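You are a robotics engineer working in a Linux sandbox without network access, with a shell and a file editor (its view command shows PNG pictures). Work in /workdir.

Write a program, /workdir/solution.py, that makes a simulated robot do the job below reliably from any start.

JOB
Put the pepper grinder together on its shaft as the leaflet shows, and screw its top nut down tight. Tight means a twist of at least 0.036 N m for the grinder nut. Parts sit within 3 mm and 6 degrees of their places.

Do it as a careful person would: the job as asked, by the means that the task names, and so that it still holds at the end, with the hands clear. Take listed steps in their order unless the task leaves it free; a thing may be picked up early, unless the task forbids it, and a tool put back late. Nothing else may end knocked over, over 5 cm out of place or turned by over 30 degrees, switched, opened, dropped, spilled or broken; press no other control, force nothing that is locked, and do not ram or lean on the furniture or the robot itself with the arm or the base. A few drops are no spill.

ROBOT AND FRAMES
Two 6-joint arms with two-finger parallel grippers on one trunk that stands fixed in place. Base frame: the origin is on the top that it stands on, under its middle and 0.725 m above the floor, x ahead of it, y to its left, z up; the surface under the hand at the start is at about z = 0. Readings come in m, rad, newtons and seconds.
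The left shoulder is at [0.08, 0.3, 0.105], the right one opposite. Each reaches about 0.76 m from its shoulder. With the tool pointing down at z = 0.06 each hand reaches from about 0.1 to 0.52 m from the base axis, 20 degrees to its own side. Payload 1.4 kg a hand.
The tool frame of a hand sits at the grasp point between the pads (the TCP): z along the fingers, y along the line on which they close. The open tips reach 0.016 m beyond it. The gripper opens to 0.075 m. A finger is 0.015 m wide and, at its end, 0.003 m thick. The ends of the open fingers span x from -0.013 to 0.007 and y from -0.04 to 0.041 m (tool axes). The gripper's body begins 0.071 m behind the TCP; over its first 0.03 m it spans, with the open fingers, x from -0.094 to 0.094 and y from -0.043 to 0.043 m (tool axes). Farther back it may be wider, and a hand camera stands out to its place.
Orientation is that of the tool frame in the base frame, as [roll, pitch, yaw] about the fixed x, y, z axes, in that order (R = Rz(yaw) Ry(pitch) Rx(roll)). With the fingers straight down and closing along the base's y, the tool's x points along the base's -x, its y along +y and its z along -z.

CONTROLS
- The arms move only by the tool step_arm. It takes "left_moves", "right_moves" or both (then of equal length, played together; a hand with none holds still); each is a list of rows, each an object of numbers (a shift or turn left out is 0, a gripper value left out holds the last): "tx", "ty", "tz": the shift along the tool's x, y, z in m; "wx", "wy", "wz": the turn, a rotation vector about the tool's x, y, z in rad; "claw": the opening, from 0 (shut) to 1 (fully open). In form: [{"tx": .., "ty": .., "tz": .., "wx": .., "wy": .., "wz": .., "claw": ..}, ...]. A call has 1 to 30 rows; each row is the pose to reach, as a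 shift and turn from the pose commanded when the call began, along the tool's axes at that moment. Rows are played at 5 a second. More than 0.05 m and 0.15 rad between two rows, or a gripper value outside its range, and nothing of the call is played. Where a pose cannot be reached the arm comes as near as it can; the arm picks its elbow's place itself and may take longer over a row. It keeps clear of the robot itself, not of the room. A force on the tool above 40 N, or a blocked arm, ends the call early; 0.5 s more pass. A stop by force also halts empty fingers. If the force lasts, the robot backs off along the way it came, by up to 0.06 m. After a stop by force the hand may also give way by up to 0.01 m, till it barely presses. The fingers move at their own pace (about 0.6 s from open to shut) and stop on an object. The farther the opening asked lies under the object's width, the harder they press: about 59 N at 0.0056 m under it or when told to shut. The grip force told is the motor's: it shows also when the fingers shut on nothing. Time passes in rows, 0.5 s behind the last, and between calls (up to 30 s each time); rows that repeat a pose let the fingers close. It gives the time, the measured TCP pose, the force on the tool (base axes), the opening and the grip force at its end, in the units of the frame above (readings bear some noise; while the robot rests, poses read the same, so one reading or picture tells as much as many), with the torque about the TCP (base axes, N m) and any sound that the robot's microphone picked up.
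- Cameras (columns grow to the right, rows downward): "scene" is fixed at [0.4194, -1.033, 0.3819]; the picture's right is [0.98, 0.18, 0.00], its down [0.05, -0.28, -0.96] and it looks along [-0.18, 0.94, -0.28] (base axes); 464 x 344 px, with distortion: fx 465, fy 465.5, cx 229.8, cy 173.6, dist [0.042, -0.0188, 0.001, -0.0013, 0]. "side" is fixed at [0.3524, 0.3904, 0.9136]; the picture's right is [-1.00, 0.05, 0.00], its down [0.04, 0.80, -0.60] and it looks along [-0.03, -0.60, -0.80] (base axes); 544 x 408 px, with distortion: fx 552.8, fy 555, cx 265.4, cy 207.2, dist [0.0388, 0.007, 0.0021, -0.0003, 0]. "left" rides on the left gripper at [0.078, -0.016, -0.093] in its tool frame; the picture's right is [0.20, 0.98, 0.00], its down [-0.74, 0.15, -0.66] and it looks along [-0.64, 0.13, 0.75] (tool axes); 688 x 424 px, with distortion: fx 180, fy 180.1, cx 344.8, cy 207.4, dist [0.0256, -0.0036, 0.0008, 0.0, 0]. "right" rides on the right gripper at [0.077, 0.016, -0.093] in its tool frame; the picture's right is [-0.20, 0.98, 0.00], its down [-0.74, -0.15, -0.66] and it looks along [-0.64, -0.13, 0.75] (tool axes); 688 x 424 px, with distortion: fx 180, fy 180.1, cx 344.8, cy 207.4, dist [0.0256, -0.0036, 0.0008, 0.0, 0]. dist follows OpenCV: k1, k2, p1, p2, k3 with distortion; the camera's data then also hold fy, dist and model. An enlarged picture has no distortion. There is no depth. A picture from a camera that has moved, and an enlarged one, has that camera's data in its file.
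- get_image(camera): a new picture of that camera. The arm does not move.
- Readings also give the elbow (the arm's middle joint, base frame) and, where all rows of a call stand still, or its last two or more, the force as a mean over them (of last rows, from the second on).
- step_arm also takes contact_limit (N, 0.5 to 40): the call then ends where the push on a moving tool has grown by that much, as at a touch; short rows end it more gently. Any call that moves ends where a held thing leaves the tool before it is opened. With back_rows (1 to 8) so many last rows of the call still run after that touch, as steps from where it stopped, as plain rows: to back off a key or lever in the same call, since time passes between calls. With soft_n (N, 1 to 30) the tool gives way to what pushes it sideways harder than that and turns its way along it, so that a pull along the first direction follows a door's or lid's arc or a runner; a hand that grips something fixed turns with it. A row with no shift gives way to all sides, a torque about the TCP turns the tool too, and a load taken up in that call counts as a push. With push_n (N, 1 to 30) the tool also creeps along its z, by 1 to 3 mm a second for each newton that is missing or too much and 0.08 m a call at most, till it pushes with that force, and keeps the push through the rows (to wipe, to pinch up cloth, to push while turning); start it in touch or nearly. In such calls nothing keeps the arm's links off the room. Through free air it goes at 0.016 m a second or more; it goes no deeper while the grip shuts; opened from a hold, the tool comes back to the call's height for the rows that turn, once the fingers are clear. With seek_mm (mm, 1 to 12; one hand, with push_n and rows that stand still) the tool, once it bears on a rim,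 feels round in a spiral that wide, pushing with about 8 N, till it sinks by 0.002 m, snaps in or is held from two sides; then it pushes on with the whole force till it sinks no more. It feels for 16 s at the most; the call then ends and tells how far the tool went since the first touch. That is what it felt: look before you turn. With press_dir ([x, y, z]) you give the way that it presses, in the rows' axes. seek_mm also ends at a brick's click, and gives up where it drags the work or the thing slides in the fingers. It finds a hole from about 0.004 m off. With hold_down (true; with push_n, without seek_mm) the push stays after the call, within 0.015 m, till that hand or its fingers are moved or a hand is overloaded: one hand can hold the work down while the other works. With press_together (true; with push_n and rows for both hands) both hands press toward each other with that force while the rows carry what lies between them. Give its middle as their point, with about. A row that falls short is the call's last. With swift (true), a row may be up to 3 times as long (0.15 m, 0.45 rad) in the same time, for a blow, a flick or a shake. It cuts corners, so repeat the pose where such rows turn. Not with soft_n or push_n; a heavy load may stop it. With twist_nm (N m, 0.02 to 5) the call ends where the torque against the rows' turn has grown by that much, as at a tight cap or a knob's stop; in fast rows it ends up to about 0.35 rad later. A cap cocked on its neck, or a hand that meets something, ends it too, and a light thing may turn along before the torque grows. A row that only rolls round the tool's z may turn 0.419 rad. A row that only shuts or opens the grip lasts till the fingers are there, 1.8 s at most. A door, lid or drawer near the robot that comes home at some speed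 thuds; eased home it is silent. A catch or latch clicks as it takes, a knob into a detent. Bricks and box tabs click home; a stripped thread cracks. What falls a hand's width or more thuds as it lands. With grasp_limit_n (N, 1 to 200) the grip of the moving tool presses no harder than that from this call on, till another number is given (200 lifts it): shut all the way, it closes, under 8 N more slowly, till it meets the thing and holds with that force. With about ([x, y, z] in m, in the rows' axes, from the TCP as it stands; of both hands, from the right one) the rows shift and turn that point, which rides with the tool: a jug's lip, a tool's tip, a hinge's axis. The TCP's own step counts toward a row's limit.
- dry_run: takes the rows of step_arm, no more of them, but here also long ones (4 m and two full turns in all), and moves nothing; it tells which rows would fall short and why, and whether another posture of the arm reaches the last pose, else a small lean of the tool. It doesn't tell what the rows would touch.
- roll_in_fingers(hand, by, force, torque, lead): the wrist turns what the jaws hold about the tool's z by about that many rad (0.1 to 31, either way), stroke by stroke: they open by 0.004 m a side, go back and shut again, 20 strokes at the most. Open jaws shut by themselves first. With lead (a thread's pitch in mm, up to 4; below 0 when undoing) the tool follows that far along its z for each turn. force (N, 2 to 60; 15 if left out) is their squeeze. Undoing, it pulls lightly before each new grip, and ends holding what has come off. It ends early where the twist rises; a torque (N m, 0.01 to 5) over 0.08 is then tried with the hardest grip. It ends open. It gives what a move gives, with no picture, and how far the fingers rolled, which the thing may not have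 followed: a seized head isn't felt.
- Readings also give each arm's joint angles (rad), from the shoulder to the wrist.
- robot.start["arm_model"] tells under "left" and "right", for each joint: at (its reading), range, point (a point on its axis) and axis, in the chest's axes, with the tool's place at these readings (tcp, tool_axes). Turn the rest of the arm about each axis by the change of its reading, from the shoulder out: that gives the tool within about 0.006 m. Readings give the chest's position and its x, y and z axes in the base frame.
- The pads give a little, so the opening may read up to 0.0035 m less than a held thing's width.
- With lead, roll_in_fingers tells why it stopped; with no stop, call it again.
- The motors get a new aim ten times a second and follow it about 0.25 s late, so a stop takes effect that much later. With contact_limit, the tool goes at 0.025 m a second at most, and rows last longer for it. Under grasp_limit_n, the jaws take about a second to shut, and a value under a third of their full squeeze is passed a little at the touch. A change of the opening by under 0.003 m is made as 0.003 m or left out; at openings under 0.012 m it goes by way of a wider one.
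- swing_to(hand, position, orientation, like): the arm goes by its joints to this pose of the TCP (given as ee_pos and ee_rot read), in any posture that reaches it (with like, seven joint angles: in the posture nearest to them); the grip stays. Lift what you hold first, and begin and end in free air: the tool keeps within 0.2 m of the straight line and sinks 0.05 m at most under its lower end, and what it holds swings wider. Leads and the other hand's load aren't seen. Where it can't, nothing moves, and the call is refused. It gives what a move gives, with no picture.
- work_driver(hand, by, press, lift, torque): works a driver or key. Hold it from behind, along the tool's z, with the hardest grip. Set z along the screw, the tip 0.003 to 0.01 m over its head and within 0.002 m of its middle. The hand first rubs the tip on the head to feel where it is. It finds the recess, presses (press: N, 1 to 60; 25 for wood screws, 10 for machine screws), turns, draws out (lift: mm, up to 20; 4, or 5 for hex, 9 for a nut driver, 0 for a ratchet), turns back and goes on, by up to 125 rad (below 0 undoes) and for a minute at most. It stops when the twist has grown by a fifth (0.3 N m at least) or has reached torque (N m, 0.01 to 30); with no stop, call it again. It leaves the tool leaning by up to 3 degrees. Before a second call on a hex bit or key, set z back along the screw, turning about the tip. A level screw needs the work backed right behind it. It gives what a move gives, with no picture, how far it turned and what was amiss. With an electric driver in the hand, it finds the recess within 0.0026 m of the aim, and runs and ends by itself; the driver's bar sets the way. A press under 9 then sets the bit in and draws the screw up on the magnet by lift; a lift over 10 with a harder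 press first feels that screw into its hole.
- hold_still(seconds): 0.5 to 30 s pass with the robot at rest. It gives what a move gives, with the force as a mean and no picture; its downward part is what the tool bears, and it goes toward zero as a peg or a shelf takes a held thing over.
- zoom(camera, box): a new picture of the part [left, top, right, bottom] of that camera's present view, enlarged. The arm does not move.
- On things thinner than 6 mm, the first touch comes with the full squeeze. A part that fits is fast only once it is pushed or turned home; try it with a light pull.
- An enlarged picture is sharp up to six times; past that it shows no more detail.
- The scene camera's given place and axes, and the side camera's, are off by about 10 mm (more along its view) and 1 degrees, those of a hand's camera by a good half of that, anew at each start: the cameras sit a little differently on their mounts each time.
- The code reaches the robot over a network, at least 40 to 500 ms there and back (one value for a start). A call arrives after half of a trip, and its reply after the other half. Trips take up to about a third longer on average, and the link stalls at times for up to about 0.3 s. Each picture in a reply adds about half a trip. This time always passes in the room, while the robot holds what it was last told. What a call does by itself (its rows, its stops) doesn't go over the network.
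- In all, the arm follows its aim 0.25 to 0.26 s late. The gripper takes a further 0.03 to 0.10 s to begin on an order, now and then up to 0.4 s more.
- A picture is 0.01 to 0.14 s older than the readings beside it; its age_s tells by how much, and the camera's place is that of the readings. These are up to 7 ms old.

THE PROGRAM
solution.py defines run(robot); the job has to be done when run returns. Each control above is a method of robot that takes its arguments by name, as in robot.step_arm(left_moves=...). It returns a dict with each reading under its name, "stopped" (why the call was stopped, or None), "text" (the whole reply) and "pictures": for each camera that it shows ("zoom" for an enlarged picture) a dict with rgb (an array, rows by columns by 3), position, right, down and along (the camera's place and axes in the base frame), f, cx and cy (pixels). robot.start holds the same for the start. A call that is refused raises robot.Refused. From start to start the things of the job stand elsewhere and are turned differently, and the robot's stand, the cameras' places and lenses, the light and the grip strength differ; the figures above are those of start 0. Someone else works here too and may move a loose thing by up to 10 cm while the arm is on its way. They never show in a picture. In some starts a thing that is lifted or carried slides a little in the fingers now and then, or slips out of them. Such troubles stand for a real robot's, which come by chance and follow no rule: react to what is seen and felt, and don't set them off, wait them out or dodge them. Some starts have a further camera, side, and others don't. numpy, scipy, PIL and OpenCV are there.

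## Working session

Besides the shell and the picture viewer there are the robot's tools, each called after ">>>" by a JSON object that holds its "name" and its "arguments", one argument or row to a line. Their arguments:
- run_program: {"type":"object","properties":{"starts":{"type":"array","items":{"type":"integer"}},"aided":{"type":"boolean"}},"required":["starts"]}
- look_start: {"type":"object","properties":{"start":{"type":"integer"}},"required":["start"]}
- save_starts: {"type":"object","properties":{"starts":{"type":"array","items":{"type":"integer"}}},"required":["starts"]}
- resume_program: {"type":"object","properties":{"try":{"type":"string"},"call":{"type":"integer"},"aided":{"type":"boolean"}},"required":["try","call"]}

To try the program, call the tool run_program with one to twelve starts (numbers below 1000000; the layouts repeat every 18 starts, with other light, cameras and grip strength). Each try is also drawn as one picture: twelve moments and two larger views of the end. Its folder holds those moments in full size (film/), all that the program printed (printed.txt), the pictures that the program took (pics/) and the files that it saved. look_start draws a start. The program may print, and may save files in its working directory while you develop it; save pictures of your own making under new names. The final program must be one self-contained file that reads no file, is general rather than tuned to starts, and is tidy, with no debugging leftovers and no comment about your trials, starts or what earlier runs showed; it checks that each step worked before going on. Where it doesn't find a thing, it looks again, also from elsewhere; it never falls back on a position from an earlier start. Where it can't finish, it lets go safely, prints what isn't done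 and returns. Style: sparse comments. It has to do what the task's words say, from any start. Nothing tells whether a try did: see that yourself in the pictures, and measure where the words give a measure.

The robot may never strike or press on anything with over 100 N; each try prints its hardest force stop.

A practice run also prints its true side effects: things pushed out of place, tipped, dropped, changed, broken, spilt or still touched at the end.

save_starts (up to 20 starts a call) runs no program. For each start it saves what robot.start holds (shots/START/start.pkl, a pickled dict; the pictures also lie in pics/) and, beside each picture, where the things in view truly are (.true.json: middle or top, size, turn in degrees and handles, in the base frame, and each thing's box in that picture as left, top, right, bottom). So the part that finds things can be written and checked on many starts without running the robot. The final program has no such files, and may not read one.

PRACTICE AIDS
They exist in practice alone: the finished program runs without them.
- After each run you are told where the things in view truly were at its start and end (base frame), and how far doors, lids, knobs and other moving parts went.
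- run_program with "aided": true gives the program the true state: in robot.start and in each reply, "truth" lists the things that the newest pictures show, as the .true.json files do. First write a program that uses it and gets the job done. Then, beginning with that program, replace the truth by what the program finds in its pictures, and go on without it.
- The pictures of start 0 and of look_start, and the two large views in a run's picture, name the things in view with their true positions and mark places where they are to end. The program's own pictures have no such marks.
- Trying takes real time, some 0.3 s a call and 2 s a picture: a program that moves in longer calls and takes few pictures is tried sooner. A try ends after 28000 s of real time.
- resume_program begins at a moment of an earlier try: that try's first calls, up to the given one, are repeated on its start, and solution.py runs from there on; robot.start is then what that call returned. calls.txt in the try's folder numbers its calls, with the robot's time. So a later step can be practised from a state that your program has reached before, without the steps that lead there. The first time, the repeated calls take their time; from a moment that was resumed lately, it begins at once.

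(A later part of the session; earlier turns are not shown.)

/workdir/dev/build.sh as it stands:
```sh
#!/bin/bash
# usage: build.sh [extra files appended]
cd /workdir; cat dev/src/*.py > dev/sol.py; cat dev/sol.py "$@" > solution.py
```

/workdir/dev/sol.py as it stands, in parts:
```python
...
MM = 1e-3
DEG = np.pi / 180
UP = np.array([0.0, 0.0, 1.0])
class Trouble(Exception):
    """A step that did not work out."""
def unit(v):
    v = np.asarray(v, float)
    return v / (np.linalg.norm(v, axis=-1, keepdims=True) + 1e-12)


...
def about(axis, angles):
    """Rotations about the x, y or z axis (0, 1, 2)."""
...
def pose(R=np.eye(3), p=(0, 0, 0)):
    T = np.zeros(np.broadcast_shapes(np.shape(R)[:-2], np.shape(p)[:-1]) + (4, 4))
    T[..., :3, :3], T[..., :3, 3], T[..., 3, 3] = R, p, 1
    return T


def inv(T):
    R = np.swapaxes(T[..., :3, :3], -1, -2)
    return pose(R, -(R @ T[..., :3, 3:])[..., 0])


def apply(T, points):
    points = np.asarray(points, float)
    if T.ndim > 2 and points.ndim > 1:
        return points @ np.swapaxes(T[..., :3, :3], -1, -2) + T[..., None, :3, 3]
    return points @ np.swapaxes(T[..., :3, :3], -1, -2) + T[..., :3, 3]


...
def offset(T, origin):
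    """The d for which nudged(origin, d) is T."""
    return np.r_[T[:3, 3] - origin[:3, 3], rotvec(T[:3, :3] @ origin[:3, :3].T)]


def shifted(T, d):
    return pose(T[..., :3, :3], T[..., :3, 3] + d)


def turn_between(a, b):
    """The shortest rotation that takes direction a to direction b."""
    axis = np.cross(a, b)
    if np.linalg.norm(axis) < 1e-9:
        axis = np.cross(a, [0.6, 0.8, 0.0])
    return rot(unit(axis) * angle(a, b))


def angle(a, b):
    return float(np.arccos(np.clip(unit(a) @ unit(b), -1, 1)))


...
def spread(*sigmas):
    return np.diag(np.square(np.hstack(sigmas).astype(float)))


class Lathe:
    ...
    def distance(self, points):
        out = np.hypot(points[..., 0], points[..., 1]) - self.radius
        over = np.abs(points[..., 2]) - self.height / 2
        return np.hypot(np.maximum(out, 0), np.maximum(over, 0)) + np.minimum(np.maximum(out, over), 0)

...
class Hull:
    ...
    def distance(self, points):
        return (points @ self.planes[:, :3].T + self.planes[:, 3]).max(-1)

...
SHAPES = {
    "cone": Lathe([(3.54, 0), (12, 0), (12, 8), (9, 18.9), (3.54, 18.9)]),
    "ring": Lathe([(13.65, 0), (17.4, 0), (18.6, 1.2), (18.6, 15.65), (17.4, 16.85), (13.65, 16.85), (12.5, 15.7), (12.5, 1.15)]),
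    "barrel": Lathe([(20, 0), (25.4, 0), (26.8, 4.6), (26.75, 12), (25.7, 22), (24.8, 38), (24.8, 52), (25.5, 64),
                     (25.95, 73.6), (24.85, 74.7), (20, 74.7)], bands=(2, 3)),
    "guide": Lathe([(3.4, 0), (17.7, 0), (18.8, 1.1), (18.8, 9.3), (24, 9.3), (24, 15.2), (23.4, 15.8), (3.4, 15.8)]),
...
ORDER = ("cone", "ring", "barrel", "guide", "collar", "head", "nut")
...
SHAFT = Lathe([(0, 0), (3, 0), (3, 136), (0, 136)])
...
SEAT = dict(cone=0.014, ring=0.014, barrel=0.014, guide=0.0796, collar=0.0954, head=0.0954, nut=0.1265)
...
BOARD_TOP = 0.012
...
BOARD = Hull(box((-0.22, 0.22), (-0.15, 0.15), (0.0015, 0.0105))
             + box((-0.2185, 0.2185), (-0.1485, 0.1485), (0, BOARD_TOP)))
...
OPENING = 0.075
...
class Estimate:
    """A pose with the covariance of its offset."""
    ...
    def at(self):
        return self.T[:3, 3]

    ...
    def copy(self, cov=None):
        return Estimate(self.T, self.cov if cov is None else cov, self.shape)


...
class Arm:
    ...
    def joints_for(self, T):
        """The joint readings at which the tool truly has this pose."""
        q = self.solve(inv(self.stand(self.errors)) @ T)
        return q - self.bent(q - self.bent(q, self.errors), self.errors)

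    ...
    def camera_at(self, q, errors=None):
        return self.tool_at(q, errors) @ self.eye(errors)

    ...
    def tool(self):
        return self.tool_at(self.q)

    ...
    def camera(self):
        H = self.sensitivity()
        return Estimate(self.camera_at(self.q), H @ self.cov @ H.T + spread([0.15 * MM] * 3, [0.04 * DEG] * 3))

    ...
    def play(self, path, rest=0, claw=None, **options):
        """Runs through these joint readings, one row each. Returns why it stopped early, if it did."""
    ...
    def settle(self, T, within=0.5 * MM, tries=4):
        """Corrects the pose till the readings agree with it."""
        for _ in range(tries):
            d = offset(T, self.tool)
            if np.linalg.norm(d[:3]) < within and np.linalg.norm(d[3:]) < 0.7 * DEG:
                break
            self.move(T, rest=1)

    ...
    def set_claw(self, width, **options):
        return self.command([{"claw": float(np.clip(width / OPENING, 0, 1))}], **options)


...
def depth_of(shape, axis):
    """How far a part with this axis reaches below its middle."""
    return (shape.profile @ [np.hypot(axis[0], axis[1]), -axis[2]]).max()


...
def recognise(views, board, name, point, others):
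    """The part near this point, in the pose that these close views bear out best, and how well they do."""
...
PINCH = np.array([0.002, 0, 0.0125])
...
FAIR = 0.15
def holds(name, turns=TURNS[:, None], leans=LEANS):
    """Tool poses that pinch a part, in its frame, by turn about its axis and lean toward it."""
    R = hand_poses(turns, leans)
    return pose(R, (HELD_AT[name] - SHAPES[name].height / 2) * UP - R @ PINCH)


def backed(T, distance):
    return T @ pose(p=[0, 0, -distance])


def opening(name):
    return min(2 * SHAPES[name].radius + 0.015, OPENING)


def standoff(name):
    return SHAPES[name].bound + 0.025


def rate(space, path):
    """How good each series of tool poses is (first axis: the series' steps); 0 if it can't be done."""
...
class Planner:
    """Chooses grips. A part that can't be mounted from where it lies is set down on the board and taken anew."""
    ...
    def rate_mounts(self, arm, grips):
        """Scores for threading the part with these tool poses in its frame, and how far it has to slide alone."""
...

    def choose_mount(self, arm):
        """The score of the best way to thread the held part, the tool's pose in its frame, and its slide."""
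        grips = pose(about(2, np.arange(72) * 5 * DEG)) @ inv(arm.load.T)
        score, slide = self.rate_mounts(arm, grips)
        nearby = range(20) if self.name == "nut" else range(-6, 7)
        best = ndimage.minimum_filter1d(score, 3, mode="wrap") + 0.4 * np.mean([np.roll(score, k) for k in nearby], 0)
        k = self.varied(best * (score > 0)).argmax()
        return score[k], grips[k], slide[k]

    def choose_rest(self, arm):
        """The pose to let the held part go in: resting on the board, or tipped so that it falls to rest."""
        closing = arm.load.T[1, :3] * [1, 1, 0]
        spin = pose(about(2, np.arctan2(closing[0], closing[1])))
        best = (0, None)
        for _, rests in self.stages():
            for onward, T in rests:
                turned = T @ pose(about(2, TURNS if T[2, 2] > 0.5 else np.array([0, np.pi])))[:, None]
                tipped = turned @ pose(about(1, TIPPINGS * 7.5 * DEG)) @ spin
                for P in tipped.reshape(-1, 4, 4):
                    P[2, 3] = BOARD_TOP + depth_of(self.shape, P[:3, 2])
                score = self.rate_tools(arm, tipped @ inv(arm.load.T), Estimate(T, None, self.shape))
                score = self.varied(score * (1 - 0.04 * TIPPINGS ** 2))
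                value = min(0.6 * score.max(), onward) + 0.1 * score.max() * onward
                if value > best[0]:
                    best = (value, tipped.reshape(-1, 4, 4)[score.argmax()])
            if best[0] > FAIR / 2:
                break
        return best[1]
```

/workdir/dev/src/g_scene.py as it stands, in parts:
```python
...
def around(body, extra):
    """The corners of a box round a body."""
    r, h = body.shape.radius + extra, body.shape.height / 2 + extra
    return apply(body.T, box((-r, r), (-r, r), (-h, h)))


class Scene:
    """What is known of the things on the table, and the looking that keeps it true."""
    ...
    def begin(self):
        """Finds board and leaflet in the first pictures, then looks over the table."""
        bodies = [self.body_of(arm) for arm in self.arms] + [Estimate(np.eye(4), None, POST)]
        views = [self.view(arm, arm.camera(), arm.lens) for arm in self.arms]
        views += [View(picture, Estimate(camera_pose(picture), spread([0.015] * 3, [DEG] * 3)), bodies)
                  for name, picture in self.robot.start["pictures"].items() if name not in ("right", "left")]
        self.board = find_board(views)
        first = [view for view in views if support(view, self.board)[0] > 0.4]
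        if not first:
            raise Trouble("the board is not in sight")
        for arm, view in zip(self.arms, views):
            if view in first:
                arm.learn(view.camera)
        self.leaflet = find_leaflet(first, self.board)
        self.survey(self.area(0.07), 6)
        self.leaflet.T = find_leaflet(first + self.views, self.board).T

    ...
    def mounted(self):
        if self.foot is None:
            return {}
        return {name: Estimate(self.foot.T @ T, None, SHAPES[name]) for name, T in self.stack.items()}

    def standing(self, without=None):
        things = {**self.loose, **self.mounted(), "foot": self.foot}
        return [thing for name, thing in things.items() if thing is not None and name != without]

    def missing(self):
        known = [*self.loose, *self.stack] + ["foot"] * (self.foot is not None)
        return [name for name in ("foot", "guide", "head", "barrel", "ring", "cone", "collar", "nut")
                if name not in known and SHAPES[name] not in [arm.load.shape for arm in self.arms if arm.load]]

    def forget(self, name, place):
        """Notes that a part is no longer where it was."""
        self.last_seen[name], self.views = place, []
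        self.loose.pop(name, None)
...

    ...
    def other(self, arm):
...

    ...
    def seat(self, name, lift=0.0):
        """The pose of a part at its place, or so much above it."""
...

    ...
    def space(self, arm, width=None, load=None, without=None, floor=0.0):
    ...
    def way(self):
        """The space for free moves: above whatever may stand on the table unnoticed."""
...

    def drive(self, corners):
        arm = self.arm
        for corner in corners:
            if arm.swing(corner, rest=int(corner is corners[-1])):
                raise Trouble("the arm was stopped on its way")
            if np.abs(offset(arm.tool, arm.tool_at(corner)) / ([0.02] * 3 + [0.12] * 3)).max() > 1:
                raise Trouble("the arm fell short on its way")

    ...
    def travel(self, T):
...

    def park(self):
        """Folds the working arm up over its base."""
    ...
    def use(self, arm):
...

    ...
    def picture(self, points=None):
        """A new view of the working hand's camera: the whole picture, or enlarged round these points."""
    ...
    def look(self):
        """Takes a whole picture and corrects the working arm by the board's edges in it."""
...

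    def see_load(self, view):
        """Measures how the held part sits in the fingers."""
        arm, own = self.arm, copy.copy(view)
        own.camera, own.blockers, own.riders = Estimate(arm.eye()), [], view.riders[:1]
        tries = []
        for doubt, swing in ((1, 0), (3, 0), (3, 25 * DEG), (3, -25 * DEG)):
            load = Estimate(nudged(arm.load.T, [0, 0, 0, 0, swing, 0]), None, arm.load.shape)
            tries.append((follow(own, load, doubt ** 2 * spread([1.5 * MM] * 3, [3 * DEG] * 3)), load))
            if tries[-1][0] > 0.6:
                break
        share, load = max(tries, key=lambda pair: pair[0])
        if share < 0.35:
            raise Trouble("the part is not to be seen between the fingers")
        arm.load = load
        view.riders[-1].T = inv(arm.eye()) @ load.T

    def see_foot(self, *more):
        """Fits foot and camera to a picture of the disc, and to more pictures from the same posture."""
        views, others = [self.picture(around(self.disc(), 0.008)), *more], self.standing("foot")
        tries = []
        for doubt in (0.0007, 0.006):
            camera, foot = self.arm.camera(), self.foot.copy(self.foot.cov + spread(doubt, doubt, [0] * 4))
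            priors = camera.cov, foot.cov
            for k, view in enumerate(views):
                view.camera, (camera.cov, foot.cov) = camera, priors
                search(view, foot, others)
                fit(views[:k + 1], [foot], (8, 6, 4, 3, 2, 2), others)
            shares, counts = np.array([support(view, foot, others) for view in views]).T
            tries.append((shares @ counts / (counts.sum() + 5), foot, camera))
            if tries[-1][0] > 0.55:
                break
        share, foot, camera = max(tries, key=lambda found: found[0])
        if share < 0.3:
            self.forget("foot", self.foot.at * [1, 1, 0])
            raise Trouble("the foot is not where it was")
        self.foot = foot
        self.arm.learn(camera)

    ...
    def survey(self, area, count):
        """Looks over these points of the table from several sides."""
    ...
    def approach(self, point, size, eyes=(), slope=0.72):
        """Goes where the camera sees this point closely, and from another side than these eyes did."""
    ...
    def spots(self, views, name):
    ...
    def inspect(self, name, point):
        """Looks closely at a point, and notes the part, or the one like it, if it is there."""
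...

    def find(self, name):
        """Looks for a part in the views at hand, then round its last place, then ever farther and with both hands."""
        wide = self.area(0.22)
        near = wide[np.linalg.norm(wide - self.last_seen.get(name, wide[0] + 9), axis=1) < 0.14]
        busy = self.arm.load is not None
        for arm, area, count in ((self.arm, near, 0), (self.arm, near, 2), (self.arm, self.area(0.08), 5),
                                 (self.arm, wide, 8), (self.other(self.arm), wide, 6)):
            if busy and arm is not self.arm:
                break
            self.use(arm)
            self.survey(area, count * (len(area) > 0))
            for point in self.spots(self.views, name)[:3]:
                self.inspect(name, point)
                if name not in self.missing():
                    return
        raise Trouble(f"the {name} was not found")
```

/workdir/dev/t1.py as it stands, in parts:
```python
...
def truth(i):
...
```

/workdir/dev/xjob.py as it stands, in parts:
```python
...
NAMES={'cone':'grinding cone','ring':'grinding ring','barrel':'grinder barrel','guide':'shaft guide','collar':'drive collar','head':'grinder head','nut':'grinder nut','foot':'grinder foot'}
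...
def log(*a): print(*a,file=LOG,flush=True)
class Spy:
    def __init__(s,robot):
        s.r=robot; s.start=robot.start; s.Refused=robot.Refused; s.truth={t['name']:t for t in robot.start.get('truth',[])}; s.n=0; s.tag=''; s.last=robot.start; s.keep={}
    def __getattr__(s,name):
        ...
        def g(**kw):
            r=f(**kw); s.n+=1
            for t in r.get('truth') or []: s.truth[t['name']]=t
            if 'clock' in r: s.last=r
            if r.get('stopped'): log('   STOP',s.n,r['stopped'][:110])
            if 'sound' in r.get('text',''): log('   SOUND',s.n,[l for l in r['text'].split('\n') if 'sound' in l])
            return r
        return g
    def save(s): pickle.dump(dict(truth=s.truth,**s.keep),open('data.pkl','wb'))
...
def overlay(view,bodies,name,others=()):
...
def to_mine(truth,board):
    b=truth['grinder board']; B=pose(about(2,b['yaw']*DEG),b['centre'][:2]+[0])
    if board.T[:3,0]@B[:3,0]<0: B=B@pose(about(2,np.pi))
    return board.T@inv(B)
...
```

```bash
cd /workdir && cat > dev/src/i_job.py <<'EOF'


# The lifts above its seat at which a part on its way down has to find an opening; the first is the shaft's tip.
GATES = dict(cone=(0.122,), ring=(0.122, 0.019), barrel=(0.122, 0.017, 0.0), guide=(0.0564, 0.0093),
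             collar=(0.0406,), head=(0.0406, 0.0246, 0.0158), nut=(0.0095,))
PECKS = np.array([(0, 0), (0, 0), (1.5, 0), (-1.5, 0), (0, 1.5), (0, -1.5), (3, 0), (-3, 0)]) * MM
THREAD_START = 0.0071
NUT_OPENING = 0.028
CARRY_GRIP, TURN_GRIP = 20, 10


class Job:
    """Does, step by step, whatever is due by what has been seen."""

    def __init__(self, robot):
        self.scene = Scene(robot)
        self.planners = {name: Planner(self.scene, name) for name in ORDER}
        self.todo = list(ORDER)
        self.overlooked = []
        self.gripped = 0.0

    @property
    def arm(self):
        return self.scene.arm

    def step(self):
        scene, name = self.scene, self.todo[0]
        lost = [n for n in scene.missing() if n in ("foot", name) or n not in self.overlooked]
        if lost:
            self.overlooked.append(lost[0])
            scene.find(lost[0], thorough=lost[0] in ("foot", name))
        elif self.arm.load:
            self.place(name)
        elif name in scene.loose:
            self.pick(name, scene.loose[name], self.planners[name].choose_grasp)
            self.move(shifted(self.arm.tool, 0.04 * UP))
            scene.see_load(scene.picture(around(self.arm.held, 0.008)))
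        elif name == "nut":
            self.screw()
        else:
            self.check(name)

    def move(self, T, speed=0.015, exact=False):
        if self.arm.move(T, speed, rest=1):
            raise Trouble("the arm was stopped")
        if exact:
            self.arm.settle(T)
        self.feel_load()

    def feel_load(self):
        if self.arm.load and self.arm.width < self.gripped - 0.005:
            raise Trouble("the part has slipped out of the fingers")

    # --- taking and setting down

    def choose(self, chooser):
        """The grip that the chooser likes, with the working arm if that will do, else with either."""
        scene = self.scene
        score, arm, grip = chooser([scene.arm])
        if score < FAIR:
            scene.use(scene.other(scene.arm))
            scene.park()
            score, arm, grip = chooser(scene.arms)
        if score <= 0:
            raise Trouble("there is no way to grip the part")
        scene.use(arm)
        return grip

    def track(self, name, part):
        """Measures a part's pose from where the hand is; forgets the part if it is gone."""
        scene, seen = self.scene, part.copy()
        view = scene.picture(around(part, 0.008))
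        if follow(view, seen, spread(0.003, 0.003, 0.0015, [1.5 * DEG] * 3), scene.standing(name)) < 0.35:
            if name in scene.loose:
                scene.forget(name, part.at)
            raise Trouble(f"the {name} is not where it was")
        part.T = seen.T

    def reach_for(self, name, part, grip, width):
        """Brings the open fingers round a part, looking at it on the way."""
        scene, arm = self.scene, self.arm
        arm.set_claw(width)
        scene.travel(backed(part.T @ grip, standoff(name)))
        scene.look()
        self.track(name, part)
        self.move(part.T @ grip, 0.012)
        self.track(name, part)
        arm.settle(part.T @ grip)

    def close_on(self, name, force):
        arm = self.arm
        arm.set_claw(0, grasp_limit_n=force)
        if abs(arm.width - 2 * SHAPES[name].radius + 0.0012) > 0.0035:
            raise Trouble(f"the fingers have not closed on the {name}")
        self.gripped = arm.width

    def pick(self, name, part, chooser):
        grip = self.choose(chooser)
        self.reach_for(name, part, grip, opening(name))
        self.close_on(name, CARRY_GRIP)
        self.arm.load = Estimate(inv(self.arm.tool) @ part.T, None, part.shape)
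        self.scene.loose.pop(name, None)
        self.scene.stack.pop(name, None)

    def let_go(self, name):
        """Opens the fingers and draws them back."""
        arm = self.arm
        arm.set_claw(opening(name))
        arm.load = None
        arm.play([arm.q], rest=1)
        self.move(backed(arm.tool, standoff(name) + 0.005))

    def set_down(self, name):
        scene, arm = self.scene, self.arm
        rest = self.planners[name].choose_rest(arm)
        if rest is None:
            raise Trouble(f"there is no place to set the {name} down")
        scene.travel(shifted(rest, 0.035 * UP) @ inv(arm.load.T))
        scene.look()
        scene.see_load(scene.picture(around(arm.held, 0.008)))
        held = arm.held
        self.move(shifted(arm.tool, np.r_[rest[:2, 3], BOARD_TOP + depth_of(held.shape, held.axis)] - held.at), 0.008, True)
        scene.forget(name, arm.held.at)
        self.let_go(name)

    # --- threading on the shaft

    def place(self, name):
        score, grip, slide = self.planners[name].choose_mount(self.arm)
        if score < 0.03:
            return self.set_down(name)
        self.scene.travel(self.scene.seat(name, GATES[name][0] + 0.022) @ grip)
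        self.feel_load()
        self.scene.look()
        self.watch()
        self.lower(name, slide)

    def aim(self, name, lift, aside=0.0):
        """The tool pose, with the present heading, that holds the part upright so high above its seat."""
        held = self.arm.held
        upright = pose(turn_between(held.axis, UP) @ held.T[:3, :3], self.scene.seat(name, lift)[:3, 3] + aside)
        return upright @ inv(self.arm.load.T)

    def lift(self, name):
        return self.arm.held.at[2] - self.scene.seat(name)[2, 3]

    def watch(self):
        """Measures the held part and the foot from one posture."""
        scene, held = self.scene, self.arm.held
        view = scene.picture(np.r_[around(held, 0.006), [held.at - (held.shape.height / 2 + 0.03) * UP]])
        scene.see_load(view)
        scene.see_foot(view)

    def line_up(self, name, lift, aside):
        for _ in range(3):
            self.move(self.aim(name, lift, aside), 0.01, True)
            self.watch()
            if np.linalg.norm(offset(self.arm.tool, self.aim(name, lift, aside))[:3]) < 1.5 * MM:
                break
        self.arm.settle(self.aim(name, lift, aside))

    def pass_gate(self, name, gate, low):
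        """Lowers the part through an opening; where it catches, lifts it and tries a little to the side."""
        arm = self.arm
        enough = gate - 1.3 * MM if name == "nut" else low + 3 * MM
        for peck in PECKS:
            ahead = unit(arm.camera().axis * [1, 1, 0])
            aside = peck[0] * ahead + peck[1] * np.cross(UP, ahead)
            self.line_up(name, gate + 0.003, aside)
            self.move(self.aim(name, low, aside), 0.002)
            if self.lift(name) > enough - MM:
                self.watch()
            if self.lift(name) < enough:
                return
            self.move(shifted(arm.tool, (gate + 0.005 - low) * UP), 0.004)
        raise Trouble(f"the {name} does not go down")

    def lower(self, name, slide):
        """Takes the held part down the shaft and lets it go there."""
        scene, arm = self.scene, self.arm
        for gate in GATES[name]:
            if gate < self.lift(name) + 0.002:
                self.pass_gate(name, gate, max(gate - 0.0055, slide))
        if name == "nut":
            self.orbit(arm.tool, arm.held.at, -1, 0.002)
        else:
            self.move(self.aim(name, slide), 0.01, True)
        self.feel_load()
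        scene.stack[name] = inv(scene.foot.T) @ scene.seat(name, THREAD_START * (name == "nut"))
        self.let_go(name)

    def measure(self, name):
        """How far a part on the shaft is above its seat, beside it and aslant."""
        scene, lifts = self.scene, [0] + [gate for gate in GATES[name] if 0 < gate < 0.03]
        middle = Estimate(scene.seat(name, max(lifts) / 2), None, SHAPES[name])
        for attempt in range(3):
            there = np.linalg.norm(self.arm.tool[:3, 3] - middle.at) < 0.12
            if attempt or not there:
                scene.approach(middle.at, middle.shape.bound, [self.arm.camera().at], 0.4)
            scene.look()
            scene.see_foot()
            view = scene.picture(around(middle, 0.006 + max(lifts) / 2))
            parts = [Estimate(scene.seat(name, lift), None, middle.shape) for lift in lifts]
            shares = [follow(view, part, spread(0.0015, 0.0015, 0.003, [3 * DEG] * 3), scene.standing(name)) for part in parts]
            if max(shares) > 0.4:
                part = parts[np.argmax(shares)]
                scene.stack[name] = inv(scene.foot.T) @ pose(turn_between(UP, part.axis), part.at)
                off = part.at - scene.seat(name)[:3, 3]
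                return off[2], np.linalg.norm(off[:2]), angle(part.axis, UP)
        scene.forget(name, scene.foot.at * [1, 1, 0])
        raise Trouble(f"the {name} is not on the shaft")

    def check(self, name):
        """Ticks off a part that sits at its place; else takes it again and seats it."""
        planner = self.planners[name]
        above, beside, aslant = self.measure(name)
        if above < 1.7 * MM and aslant < 4 * DEG and (name != "barrel" or beside < (1.5 + 0.4 * planner.setbacks) * MM):
            self.todo.remove(name)
            return
        planner.setbacks += 1
        if name == "guide" and planner.setbacks % 2:
            self.todo.insert(0, "barrel")
            name, planner = "barrel", self.planners["barrel"]
        self.pick(name, self.scene.mounted()[name], planner.choose_regrip)
        self.move(shifted(self.arm.tool, 0.003 * UP))
        self.lower(name, planner.rate_mounts(self.arm, inv(self.arm.load.T)[None])[1][0])

    # --- the nut

    def orbit(self, T, centre, sense, press=0.0):
        """Turns from this tool pose about the upright through centre, as far as the arm can. Returns the angle."""
        arm, turns = self.arm, np.arange(1, 30) * 0.1
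        path = pose(about(2, sense * turns), centre - press * UP) @ pose(p=-centre) @ T
        count = np.argmin(np.r_[rate(self.scene.space(arm, NUT_OPENING, without="nut"), path[None]) > 0.45, False])
        if count and arm.play(arm.joints_for(path[:count]), rest=1):
            raise Trouble("the arm was stopped at the nut")
        return 0.1 * count

    def screw(self):
        """Runs the nut down stroke by stroke and tightens it."""
        scene, arm = self.scene, self.arm
        self.measure("nut")
        nut = scene.mounted()["nut"]
        nut.T = pose(p=nut.at)
        grip = self.choose(self.planners["nut"].choose_regrip)
        arm = self.arm
        self.reach_for("nut", nut, grip, NUT_OPENING)
        lean = angle(grip[:3, 2], -UP)
        history, turned, firm = [], 0.0, 0

        def square():
            closing = arm.tool[:3, 1]
            return pose(p=nut.at) @ holds("nut", np.arctan2(-closing[0], closing[1]), lean)

        while firm < 2:
            self.orbit(square(), nut.at, 1)
            history.append((turned, self.see_nut(nut)))
            before = [height for at, height in history if at < turned - 4]
            stalled = bool(before) and before[-1] - history[-1][1] < 0.3 * MM
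            if stalled and history[-1][1] > 1.5 * MM or turned > 80:
                raise Trouble("the nut does not run down its thread")
            firm += bool(firm or stalled)
            arm.settle(square(), 0.7 * MM, 2)
            self.close_on("nut", TURN_GRIP)
            turned += max(self.orbit(arm.tool, nut.at, -1, 0.006 if firm else 0.0018), 0.2)
            arm.set_claw(NUT_OPENING)
        self.move(square())
        self.let_go("nut")
        self.todo.remove("nut")

    def see_nut(self, nut):
        """Follows the nut and the stack under it. Returns the nut's height above its seat on the head."""
        scene, head = self.scene, self.scene.mounted()["head"]
        view = scene.picture(np.r_[around(nut, 0.008), around(head, 0.002)])
        before = nut.at
        if follow(view, nut, spread(0.003, 0.003, 0.001, [0.5 * DEG] * 3), [head]) < 0.35:
            raise Trouble("the nut is not where it was")
        nut.T = pose(p=nut.at)
        scene.foot.T = shifted(scene.foot.T, (nut.at - scene.foot.at) * [1, 1, 0])
        head = scene.mounted()["head"]
        follow(view, head, spread([0.001] * 3, [DEG] * 3), [nut])
        scene.stack["nut"] = inv(scene.foot.T) @ nut.T
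        return nut.at[2] - head.at[2] - (nut.shape.height + head.shape.height) / 2

    # --- setbacks and the end

    def recover(self):
        """Frees the hand, unless it holds a part in the open."""
        scene, arm, name = self.scene, self.arm, self.todo[0]
        arm.play([arm.q], rest=2)
        pinch = apply(arm.tool, PINCH)
        if arm.load:
            axis = scene.last_seen["foot"] if scene.foot is None else scene.foot.at
            near = np.linalg.norm((arm.held.at - axis)[:2]) < 0.012
            threaded = near and arm.held.at[2] - arm.load.shape.height / 2 < BOARD_TOP + SHAFT.height - MM
            if arm.width > self.gripped - 0.005 and not threaded:
                return
            if near:
                scene.stack[name] = pose(p=[0, 0, SEAT[name] + (SHAPES[name].height - SHAFT.height) / 2])
            else:
                scene.forget(name, pinch * [1, 1, 0])
            arm.load = None
        if any(body.shape.distance(apply(inv(body.T), pinch)) < 0.02 for body in scene.standing()) or pinch[2] < 0.06:
            self.let_go(name)

    def finish(self):
        """Sets down what is still held and takes the hand away."""
        if self.arm.load:
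            self.set_down(self.todo[0])
        self.arm.set_claw(OPENING)
        self.scene.park()


def run(robot):
    job, setbacks = Job(robot), 0
    try:
        job.scene.begin()
        for _ in range(120):
            if not job.todo or job.planners[job.todo[0]].setbacks > 9:
                break
            try:
                job.step()
            except (Trouble, robot.Refused) as trouble:
                print(f"Setback: {trouble}")
                job.planners[job.todo[0]].setbacks += 1
                job.recover()
        job.finish()
    except (Trouble, robot.Refused) as trouble:
        print(f"Stopped: {trouble}")
    print("Not done: " + ", ".join(job.todo) if job.todo else "The grinder is put together and its nut is tight.")
EOF
python - <<'EOF'
def sub(path, old, new):
    s=open(path).read()
    assert s.count(old)==1, (path, old)
    open(path,'w').write(s.replace(old,new))
p='dev/src/g_scene.py'
s=open(p).read(); a=s.index('    def find(self, name):')
s=s[:a]+'''    def find(self, name, thorough):
        """Looks for a part in the views at hand, then round its last place, then ever farther and with both hands."""
        wide = self.area(0.22)
        near = wide[np.linalg.norm(wide - self.last_seen.get(name, wide[0] + 9), axis=1) < 0.14]
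        rounds = [(self.arm, near, 0), (self.arm, near, 2), (self.arm, self.area(0.08), 5)]
        if thorough:
            rounds += [(self.arm, wide, 8)] + [(self.other(self.arm), wide, 6)] * (self.arm.load is None)
        for arm, area, count in rounds:
            self.use(arm)
            self.survey(area, count * (len(area) > 0))
            for point in self.spots(self.views, name)[:3]:
                self.inspect(name, point)
                if name not in self.missing():
                    return
        raise Trouble(f"the {name} was not found")
'''
open(p,'w').write(s)
EOF
cat > dev/xrun.py <<'EOF'


# ---- dev only: logging, state pickles, resume
import io, os
_SH={id(v):('S',k) for k,v in SHAPES.items()}; _SH.update({id(globals()[k]):('G',k) for k in ('BOARD','SHEET','LEAFLET','DISC','SHAFT','POST','PALM')})
class _P(pickle.Pickler):
    def persistent_id(s,o):
        if isinstance(o,Spy): return ('R','')
        if isinstance(o,View): return ('V','')
        if isinstance(o,(Job,Scene,Planner,Arm,Estimate)) and 0: return None
        if isinstance(o,type) and o.__name__ in ('Job','Scene','Planner','Arm','Estimate','Balls'): return ('G',o.__name__)
        return _SH.get(id(o))
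def load_job(f,robot):
    class U(pickle.Unpickler):
        def persistent_load(s,p): return {'R':lambda:robot,'V':lambda:None,'S':lambda:SHAPES[p[1]],'G':lambda:globals()[p[1]]}[p[0]]()
    job=U(open(f,'rb')).load(); job.scene.views=[]; return job
def dump_job(job,f):
    lens=[a.lens for a in job.scene.arms]
    for a in job.scene.arms: a.lens=dict(a.lens,rgb=np.zeros(a.lens['rgb'].shape[:2]+(0,),np.uint8))
    try: _P(open(f,'wb')).dump(job)
    finally:
        for a,l in zip(job.scene.arms,lens): a.lens=l
CTX=dict(job=None,robot=None,t0=time.time(),depth=0)
def tr(name):
    t=CTX['robot'].truth.get(NAMES[name])
    return '%s y%s t%s'%(t['centre'],t.get('yaw'),t.get('tilt')) if t else '-'
def mine(name):
    r=CTX['robot']
    if 'grinder board' not in r.truth or NAMES[name] not in r.truth: return np.full(3,np.nan)
    return apply(to_mine(r.truth,CTX['job'].scene.board),r.truth[NAMES[name]]['centre'])
def wrap(cls,fn,after=None,before=None):
    f=getattr(cls,fn)
    def g(s,*a,**k):
        ctx=before(s,*a,**k) if before else None
        r=f(s,*a,**k)
        if after: after(s,r,ctx,*a,**k)
        return r
    setattr(cls,fn,g)
def L(*a): log('%4d'%CTX['robot'].n,*a)
_follow=follow; _support=support; LAST={}
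def follow(view,body,cov,others=()):
    s=_follow(view,body,cov,others); LAST['share']=s; LAST.setdefault('shares',[]).append(round(s,2))
    if OVERLAYS or s<.45: overlay(view,[body],'o_%04d_%s_%02d'%(CTX['robot'].n,[k for k,v in SHAPES.items() if v is body.shape][0],s*100),others)
    return s
def support(view,body,others=()):
    r=_support(view,body,others)
    if body.shape is SHAPES['foot']: LAST.setdefault('foot',[]).append('%.2f/%d'%r); LAST['fv']=(view,body,others)
    if body.shape is BOARD: LAST['board']='%.2f/%d'%r
    return r
OVERLAYS=False; RESUME=None
def _step(s):
    r=CTX['robot']; CTX['job']=s; dump_job(s,'state_%04d.pkl'%r.n); LAST.clear()
    L('== step',s.todo[0],s.arm.side,'load' if s.arm.load else '','missing',s.scene.missing(),'clock %.0f real %.0f cpu %.0f'%(r.last['clock'],time.time()-CTX['t0'],time.process_time()))
wrap(Job,'step',before=_step)
def _insp(s,r,c,name,point):
    new=[n for n in c if n not in s.missing()]
    for n in new:
        e=s.foot if n=='foot' else s.loose[n]; L('  found',n,e.at*1e3,'tilt %.0f'%(angle(e.axis,UP)/DEG),'err',(e.at-mine(n))*1e3,'| truth',tr(n),'share %.2f'%(max(x[0] for x in recognise.debug) if n!='foot' else LAST['share']))
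    if not new: L('  nothing for',name,point*1e3,'truth at',mine(name)*1e3)
wrap(Scene,'inspect',_insp,lambda s,*a:s.missing())
def _look(s,r,c):
    d=offset(s.arm.camera_at(s.arm.q),c)
    if np.linalg.norm(d[:3])>.003 or np.linalg.norm(d[3:])>.6*DEG or float(LAST['board'][:4])<.5: L('  look',LAST['board'],d*[1e3,1e3,1e3,57,57,57])
wrap(Scene,'look',_look,lambda s:s.arm.camera_at(s.arm.q))
wrap(Job,'choose',lambda s,g,c,*a:L('  grip',s.arm.side,'lean %.0f'%((np.arctan2(g[2,0],g[2,2])%(2*np.pi)-np.pi)/DEG)))
wrap(Planner,'choose_mount',lambda s,r,c,arm:L('  mount score %.2f lean %.0f slide %.0f'%(r[0],(np.arctan2(r[1][2,0],r[1][2,2])%(2*np.pi)-np.pi)/DEG,r[2]*1e3)))
wrap(Planner,'choose_rest',lambda s,r,c,arm:L('  rest',None if r is None else (r[:3,3]*1e3,r[:3,2])))
wrap(Job,'track',lambda s,r,c,n,p:L('  track',n,'%.2f'%LAST['share'],'moved',(p.at-c)*1e3,'err',(p.at-mine(n))*1e3),lambda s,n,p:p.at.copy())
wrap(Job,'close_on',lambda s,r,c,n,f:L('  closed %.1f'%(s.arm.width*1e3),'%.0f N'%s.arm.squeeze) if f>15 else 0)
def _sl(s,r,c,v):
    LAST['load']='load %s d%s %.1fdeg'%(LAST['shares'],np.round((s.arm.load.at-c[:3,3])*1e3,1),angle(s.arm.load.axis,c[:3,2])/DEG)
    if not LAST.get('watching'): L('  ',LAST['load'])
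wrap(Scene,'see_load',_sl,lambda s,v:(LAST.update(shares=[]),s.arm.load.T.copy())[1])
def _sf(s,r,c,*a):
    LAST['seen']='foot %s d%s cam%s'%(' '.join(LAST['foot']),np.round((s.foot.at-c[0])[:2]*1e3,1),np.round((s.arm.camera_at(s.arm.q)-c[1])[:3,3]*1e3,1))
    if not LAST.get('watching'): L('  ',LAST['seen'])
    if OVERLAYS: overlay(LAST['fv'][0],[s.foot],'o_%04d_foot'%CTX['robot'].n,LAST['fv'][2])
wrap(Scene,'see_foot',_sf,lambda s,*a:(LAST.update(foot=[]),(s.foot.at.copy(),s.arm.camera_at(s.arm.q)))[1])
def _w(s,r,c):
    LAST['watching']=0; n=s.todo[0]; off=(s.arm.held.at-s.scene.seat(n)[:3,3])*1e3; a,b=(CTX['robot'].truth.get(NAMES[k],{}).get('centre',[np.nan]*3) for k in (n,'foot'))
    L('  watch',np.round(off,1),'true',np.round((np.array(a)-b)*1e3-[0,0,(s.scene.seat(n)[2,3]-s.scene.foot.at[2])*1e3],0),LAST['load'],LAST['seen'])
wrap(Job,'watch',_w,lambda s:LAST.update(watching=1))
def _mv(s,r,c,T,speed=.015,exact=False):
    if speed<=.002 or (exact and s.arm.load and np.linalg.norm(offset(s.arm.tool,T)[:3])>.001): L('  probe' if speed<=.002 else '  exact','off',np.round(offset(s.arm.tool,T)[:3]*1e3,1),'lift %.1f'%(s.lift(s.todo[0])*1e3),'F',CTX['robot'].last[s.arm.side+'_force'])
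wrap(Job,'move',_mv)
wrap(Job,'measure',lambda s,r,c,n:L('  measure',n,'above %.1f beside %.1f aslant %.1f'%(r[0]*1e3,r[1]*1e3,r[2]/DEG),LAST['shares'],'| truth',tr(n),'foot',tr('foot')),lambda s,n:LAST.update(shares=[]))
wrap(Job,'see_nut',lambda s,r,c,n:L('  nut gap %.2f z %.2f'%(r*1e3,n.at[2]*1e3),LAST['shares'],'| truth',tr('nut'),'foot',tr('foot')),lambda s,n:LAST.update(shares=[]))
wrap(Job,'recover',before=lambda s:(L('!! recover',traceback.format_exc().strip().split('\n')[-1],'width %.1f'%(s.arm.width*1e3),'shares',LAST.get('shares'),LAST.get('foot'),'| truth',tr(s.todo[0])),log('      ',CTX['robot'].lastmove[:400].replace('\n',' | ')),LAST.update(watching=0)))
_run=run; _Job=Job
def run(robot):
    robot=Spy(robot); CTX['robot']=robot
    if RESUME:
        job=load_job(RESUME,robot); robot.n=int(RESUME[-8:-4]); job.scene.begin=lambda:None
        def begin_once(): del job.scene.begin
        job.scene.begin=begin_once
        globals()['Job']=lambda r:job
    try: _run(robot)
    finally: L('end real %.0f cpu %.0f'%(time.time()-CTX['t0'],time.process_time())); robot.save()
EOF
python - <<'EOF'
s=open('/workdir/dev/xjob.py').read()
s=s.replace("s.last=robot.start; s.keep={}","s.last=robot.start; s.keep={}; s.lastmove=''")
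s=s.replace("            for t in r.get('truth') or []: s.truth[t['name']]=t\n","""            for t in r.get('truth') or []:
                o=s.truth.get(t['name'])
                if o and np.linalg.norm(np.subtract(o['centre'],t['centre']))>.006 and t['name']!=s.tag: log('   MOVED',s.n,t['name'],o['centre'],t['centre'],t.get('tilt'))
                s.truth[t['name']]=t
            if name=='step_arm': s.lastmove=r['text']
""")
open('/workdir/dev/xjob.py','w').write(s)
s=open('/workdir/dev/xrun.py').read()
s=s.replace("LAST.clear()\n","LAST.clear(); r.tag=NAMES[s.todo[0]] if s.arm.load or s.todo[0] in s.scene.loose and not s.scene.missing() else ''\n")
open('/workdir/dev/xrun.py','w').write(s)
EOF
bash dev/build.sh dev/xjob.py dev/xrun.py && cd /tmp && python -c "
import sys; sys.path.insert(0,'/workdir'); import solution; print('ok')"; head -5 /workdir/runs/012_start0/calls.txt; sed -n 340,346p /workdir/runs/012_start0/calls.txt
```

```text
ok
1 1.7 s step_arm
2 4.1 s step_arm
3 4.2 s get_image
4 4.4 s zoom
5 4.6 s zoom
340 354.1 s zoom
341 354.3 s zoom
342 356.3 s step_arm
343 357.7 s step_arm
344 359.5 s zoom
345 363.4 s step_arm
346 363.5 s zoom
```

>>> {"name": "run_program", "arguments": {
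  "starts": [0,1],
  "aided": true
}}

```text
start 0: the program ran to its end; ended at 999 s after 813 calls; force stops 0; side effects: none; picture: runs/018_start0/film.png
truly, at the start (base frame, m): grinding cone middle [0.371, -0.392, 0.022], turned 109.0 degrees; grinding ring middle [0.518, -0.272, 0.021], turned 83.0 degrees; grinder barrel middle [0.255, -0.075, 0.05], turned 110.0 degrees; shaft guide middle [0.356, -0.278, 0.02], turned -123.0 degrees; drive collar middle [0.374, -0.042, 0.02], turned -102.0 degrees; grinder head middle [0.438, -0.18, 0.028], turned -60.0 degrees; grinder nut middle [0.281, -0.32, 0.021], turned -179.0 degrees; grinder foot middle [0.332, -0.163, 0.08], turned -45.0 degrees; grinder board middle [0.325, -0.17, 0.006], turned -45.0 degrees; utility room door lever middle [0.416, 0.549, 0.296], turned to -0.0 degrees (shut 0.0, open 40.0); grinder leaflet middle [0.537, 0.018, 0.133], turned -47.0 degrees
truly, at the end (base frame, m): grinding cone middle [0.334, -0.162, 0.036], turned 128.0 degrees; grinding ring middle [0.334, -0.161, 0.035], turned 98.0 degrees; grinder barrel middle [0.334, -0.162, 0.064], turned 120.0 degrees; shaft guide middle [0.333, -0.162, 0.1], turned -94.0 degrees; drive collar middle [0.333, -0.163, 0.116], turned -93.0 degrees; grinder head middle [0.333, -0.163, 0.124], turned -122.0 degrees; grinder nut middle [0.281, -0.32, 0.021], turned -179.0 degrees; utility room door lever middle [0.416, 0.549, 0.296], turned to -0.0 degrees (shut 0.0, open 40.0); grinder leaflet middle [0.537, 0.018, 0.133], turned -47.0 degrees
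truly, parts that move: utility room door lever turns from 0 (shut) to 40 (open) degrees: -0 at the start, -0 to -0 on the way, -0 at the end; utility room door turns from 0 (shut) to 100 (open) degrees: 88 at the start, 88 to 88 on the way, 88 at the end
Setback: the arm was stopped
Setback: the foot is not where it was
Setback: the foot was not found
Setback: the foot was not found
Setback: the arm was stopped on its way
Setback: the head is not on the shaft
Setback: there is no way to grip the part
Setback: there is no way to grip the part
Setback: there is no way to grip the part
Setback: there is no way to grip the part
Setback: there is no way to grip the part
Setback: there is no way to grip the part
Setback: there is no way to grip the part
Setback: there is no way to grip the part
Setback: there is no way to grip the part
Setback: there is no way to grip the part
Not done: nut

start 1: the program ran to its end; ended at 925 s after 650 calls; force stops 0; side effects: none; picture: runs/018_start1/film.png
truly, at the start (base frame, m): grinding cone middle [0.28, -0.141, 0.022], turned -104.0 degrees; grinding ring middle [0.412, -0.223, 0.021], turned -30.0 degrees; grinder barrel middle [0.395, -0.004, 0.05], turned 24.0 degrees; shaft guide middle [0.286, -0.259, 0.02], turned 68.0 degrees; drive collar middle [0.259, 0.13, 0.02], turned -75.0 degrees; grinder head middle [0.448, -0.164, 0.028], turned 117.0 degrees; grinder nut middle [0.139, -0.016, 0.021], turned 45.0 degrees; grinder foot middle [0.332, -0.092, 0.08], turned -45.0 degrees; grinder board middle [0.325, -0.099, 0.006], turned -45.0 degrees; utility room door lever middle [0.416, 0.62, 0.296], turned to -0.0 degrees (shut 0.0, open 40.0); grinder leaflet middle [0.511, 0.106, 0.133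], turned -47.0 degrees
truly, at the end (base frame, m): grinding cone middle [0.336, -0.085, 0.036], turned -100.0 degrees; grinding ring middle [0.337, -0.085, 0.035], turned -99.0 degrees; grinder barrel middle [0.337, -0.086, 0.064], turned 29.0 degrees; shaft guide middle [0.336, -0.086, 0.1], turned 106.0 degrees; drive collar middle [0.335, -0.086, 0.116], turned -74.0 degrees; grinder head middle [0.335, -0.086, 0.124], turned 125.0 degrees; grinder nut middle [0.335, -0.086, 0.148], turned 164.0 degrees; utility room door lever middle [0.416, 0.62, 0.296], turned to -0.0 degrees (shut 0.0, open 40.0); grinder leaflet middle [0.511, 0.106, 0.133], turned -47.0 degrees; grinder foot middle [0.335, -0.086, 0.08], turned -56.0 degrees; grinder board middle [0.326, -0.099, 0.006], turned -45.0 degrees
truly, parts that move: utility room door lever turns from 0 (shut) to 40 (open) degrees: -0 at the start, -0 to -0 on the way, -0 at the end
Setback: the part is not to be seen between the fingers
The grinder is put together and its nut is tight.
```

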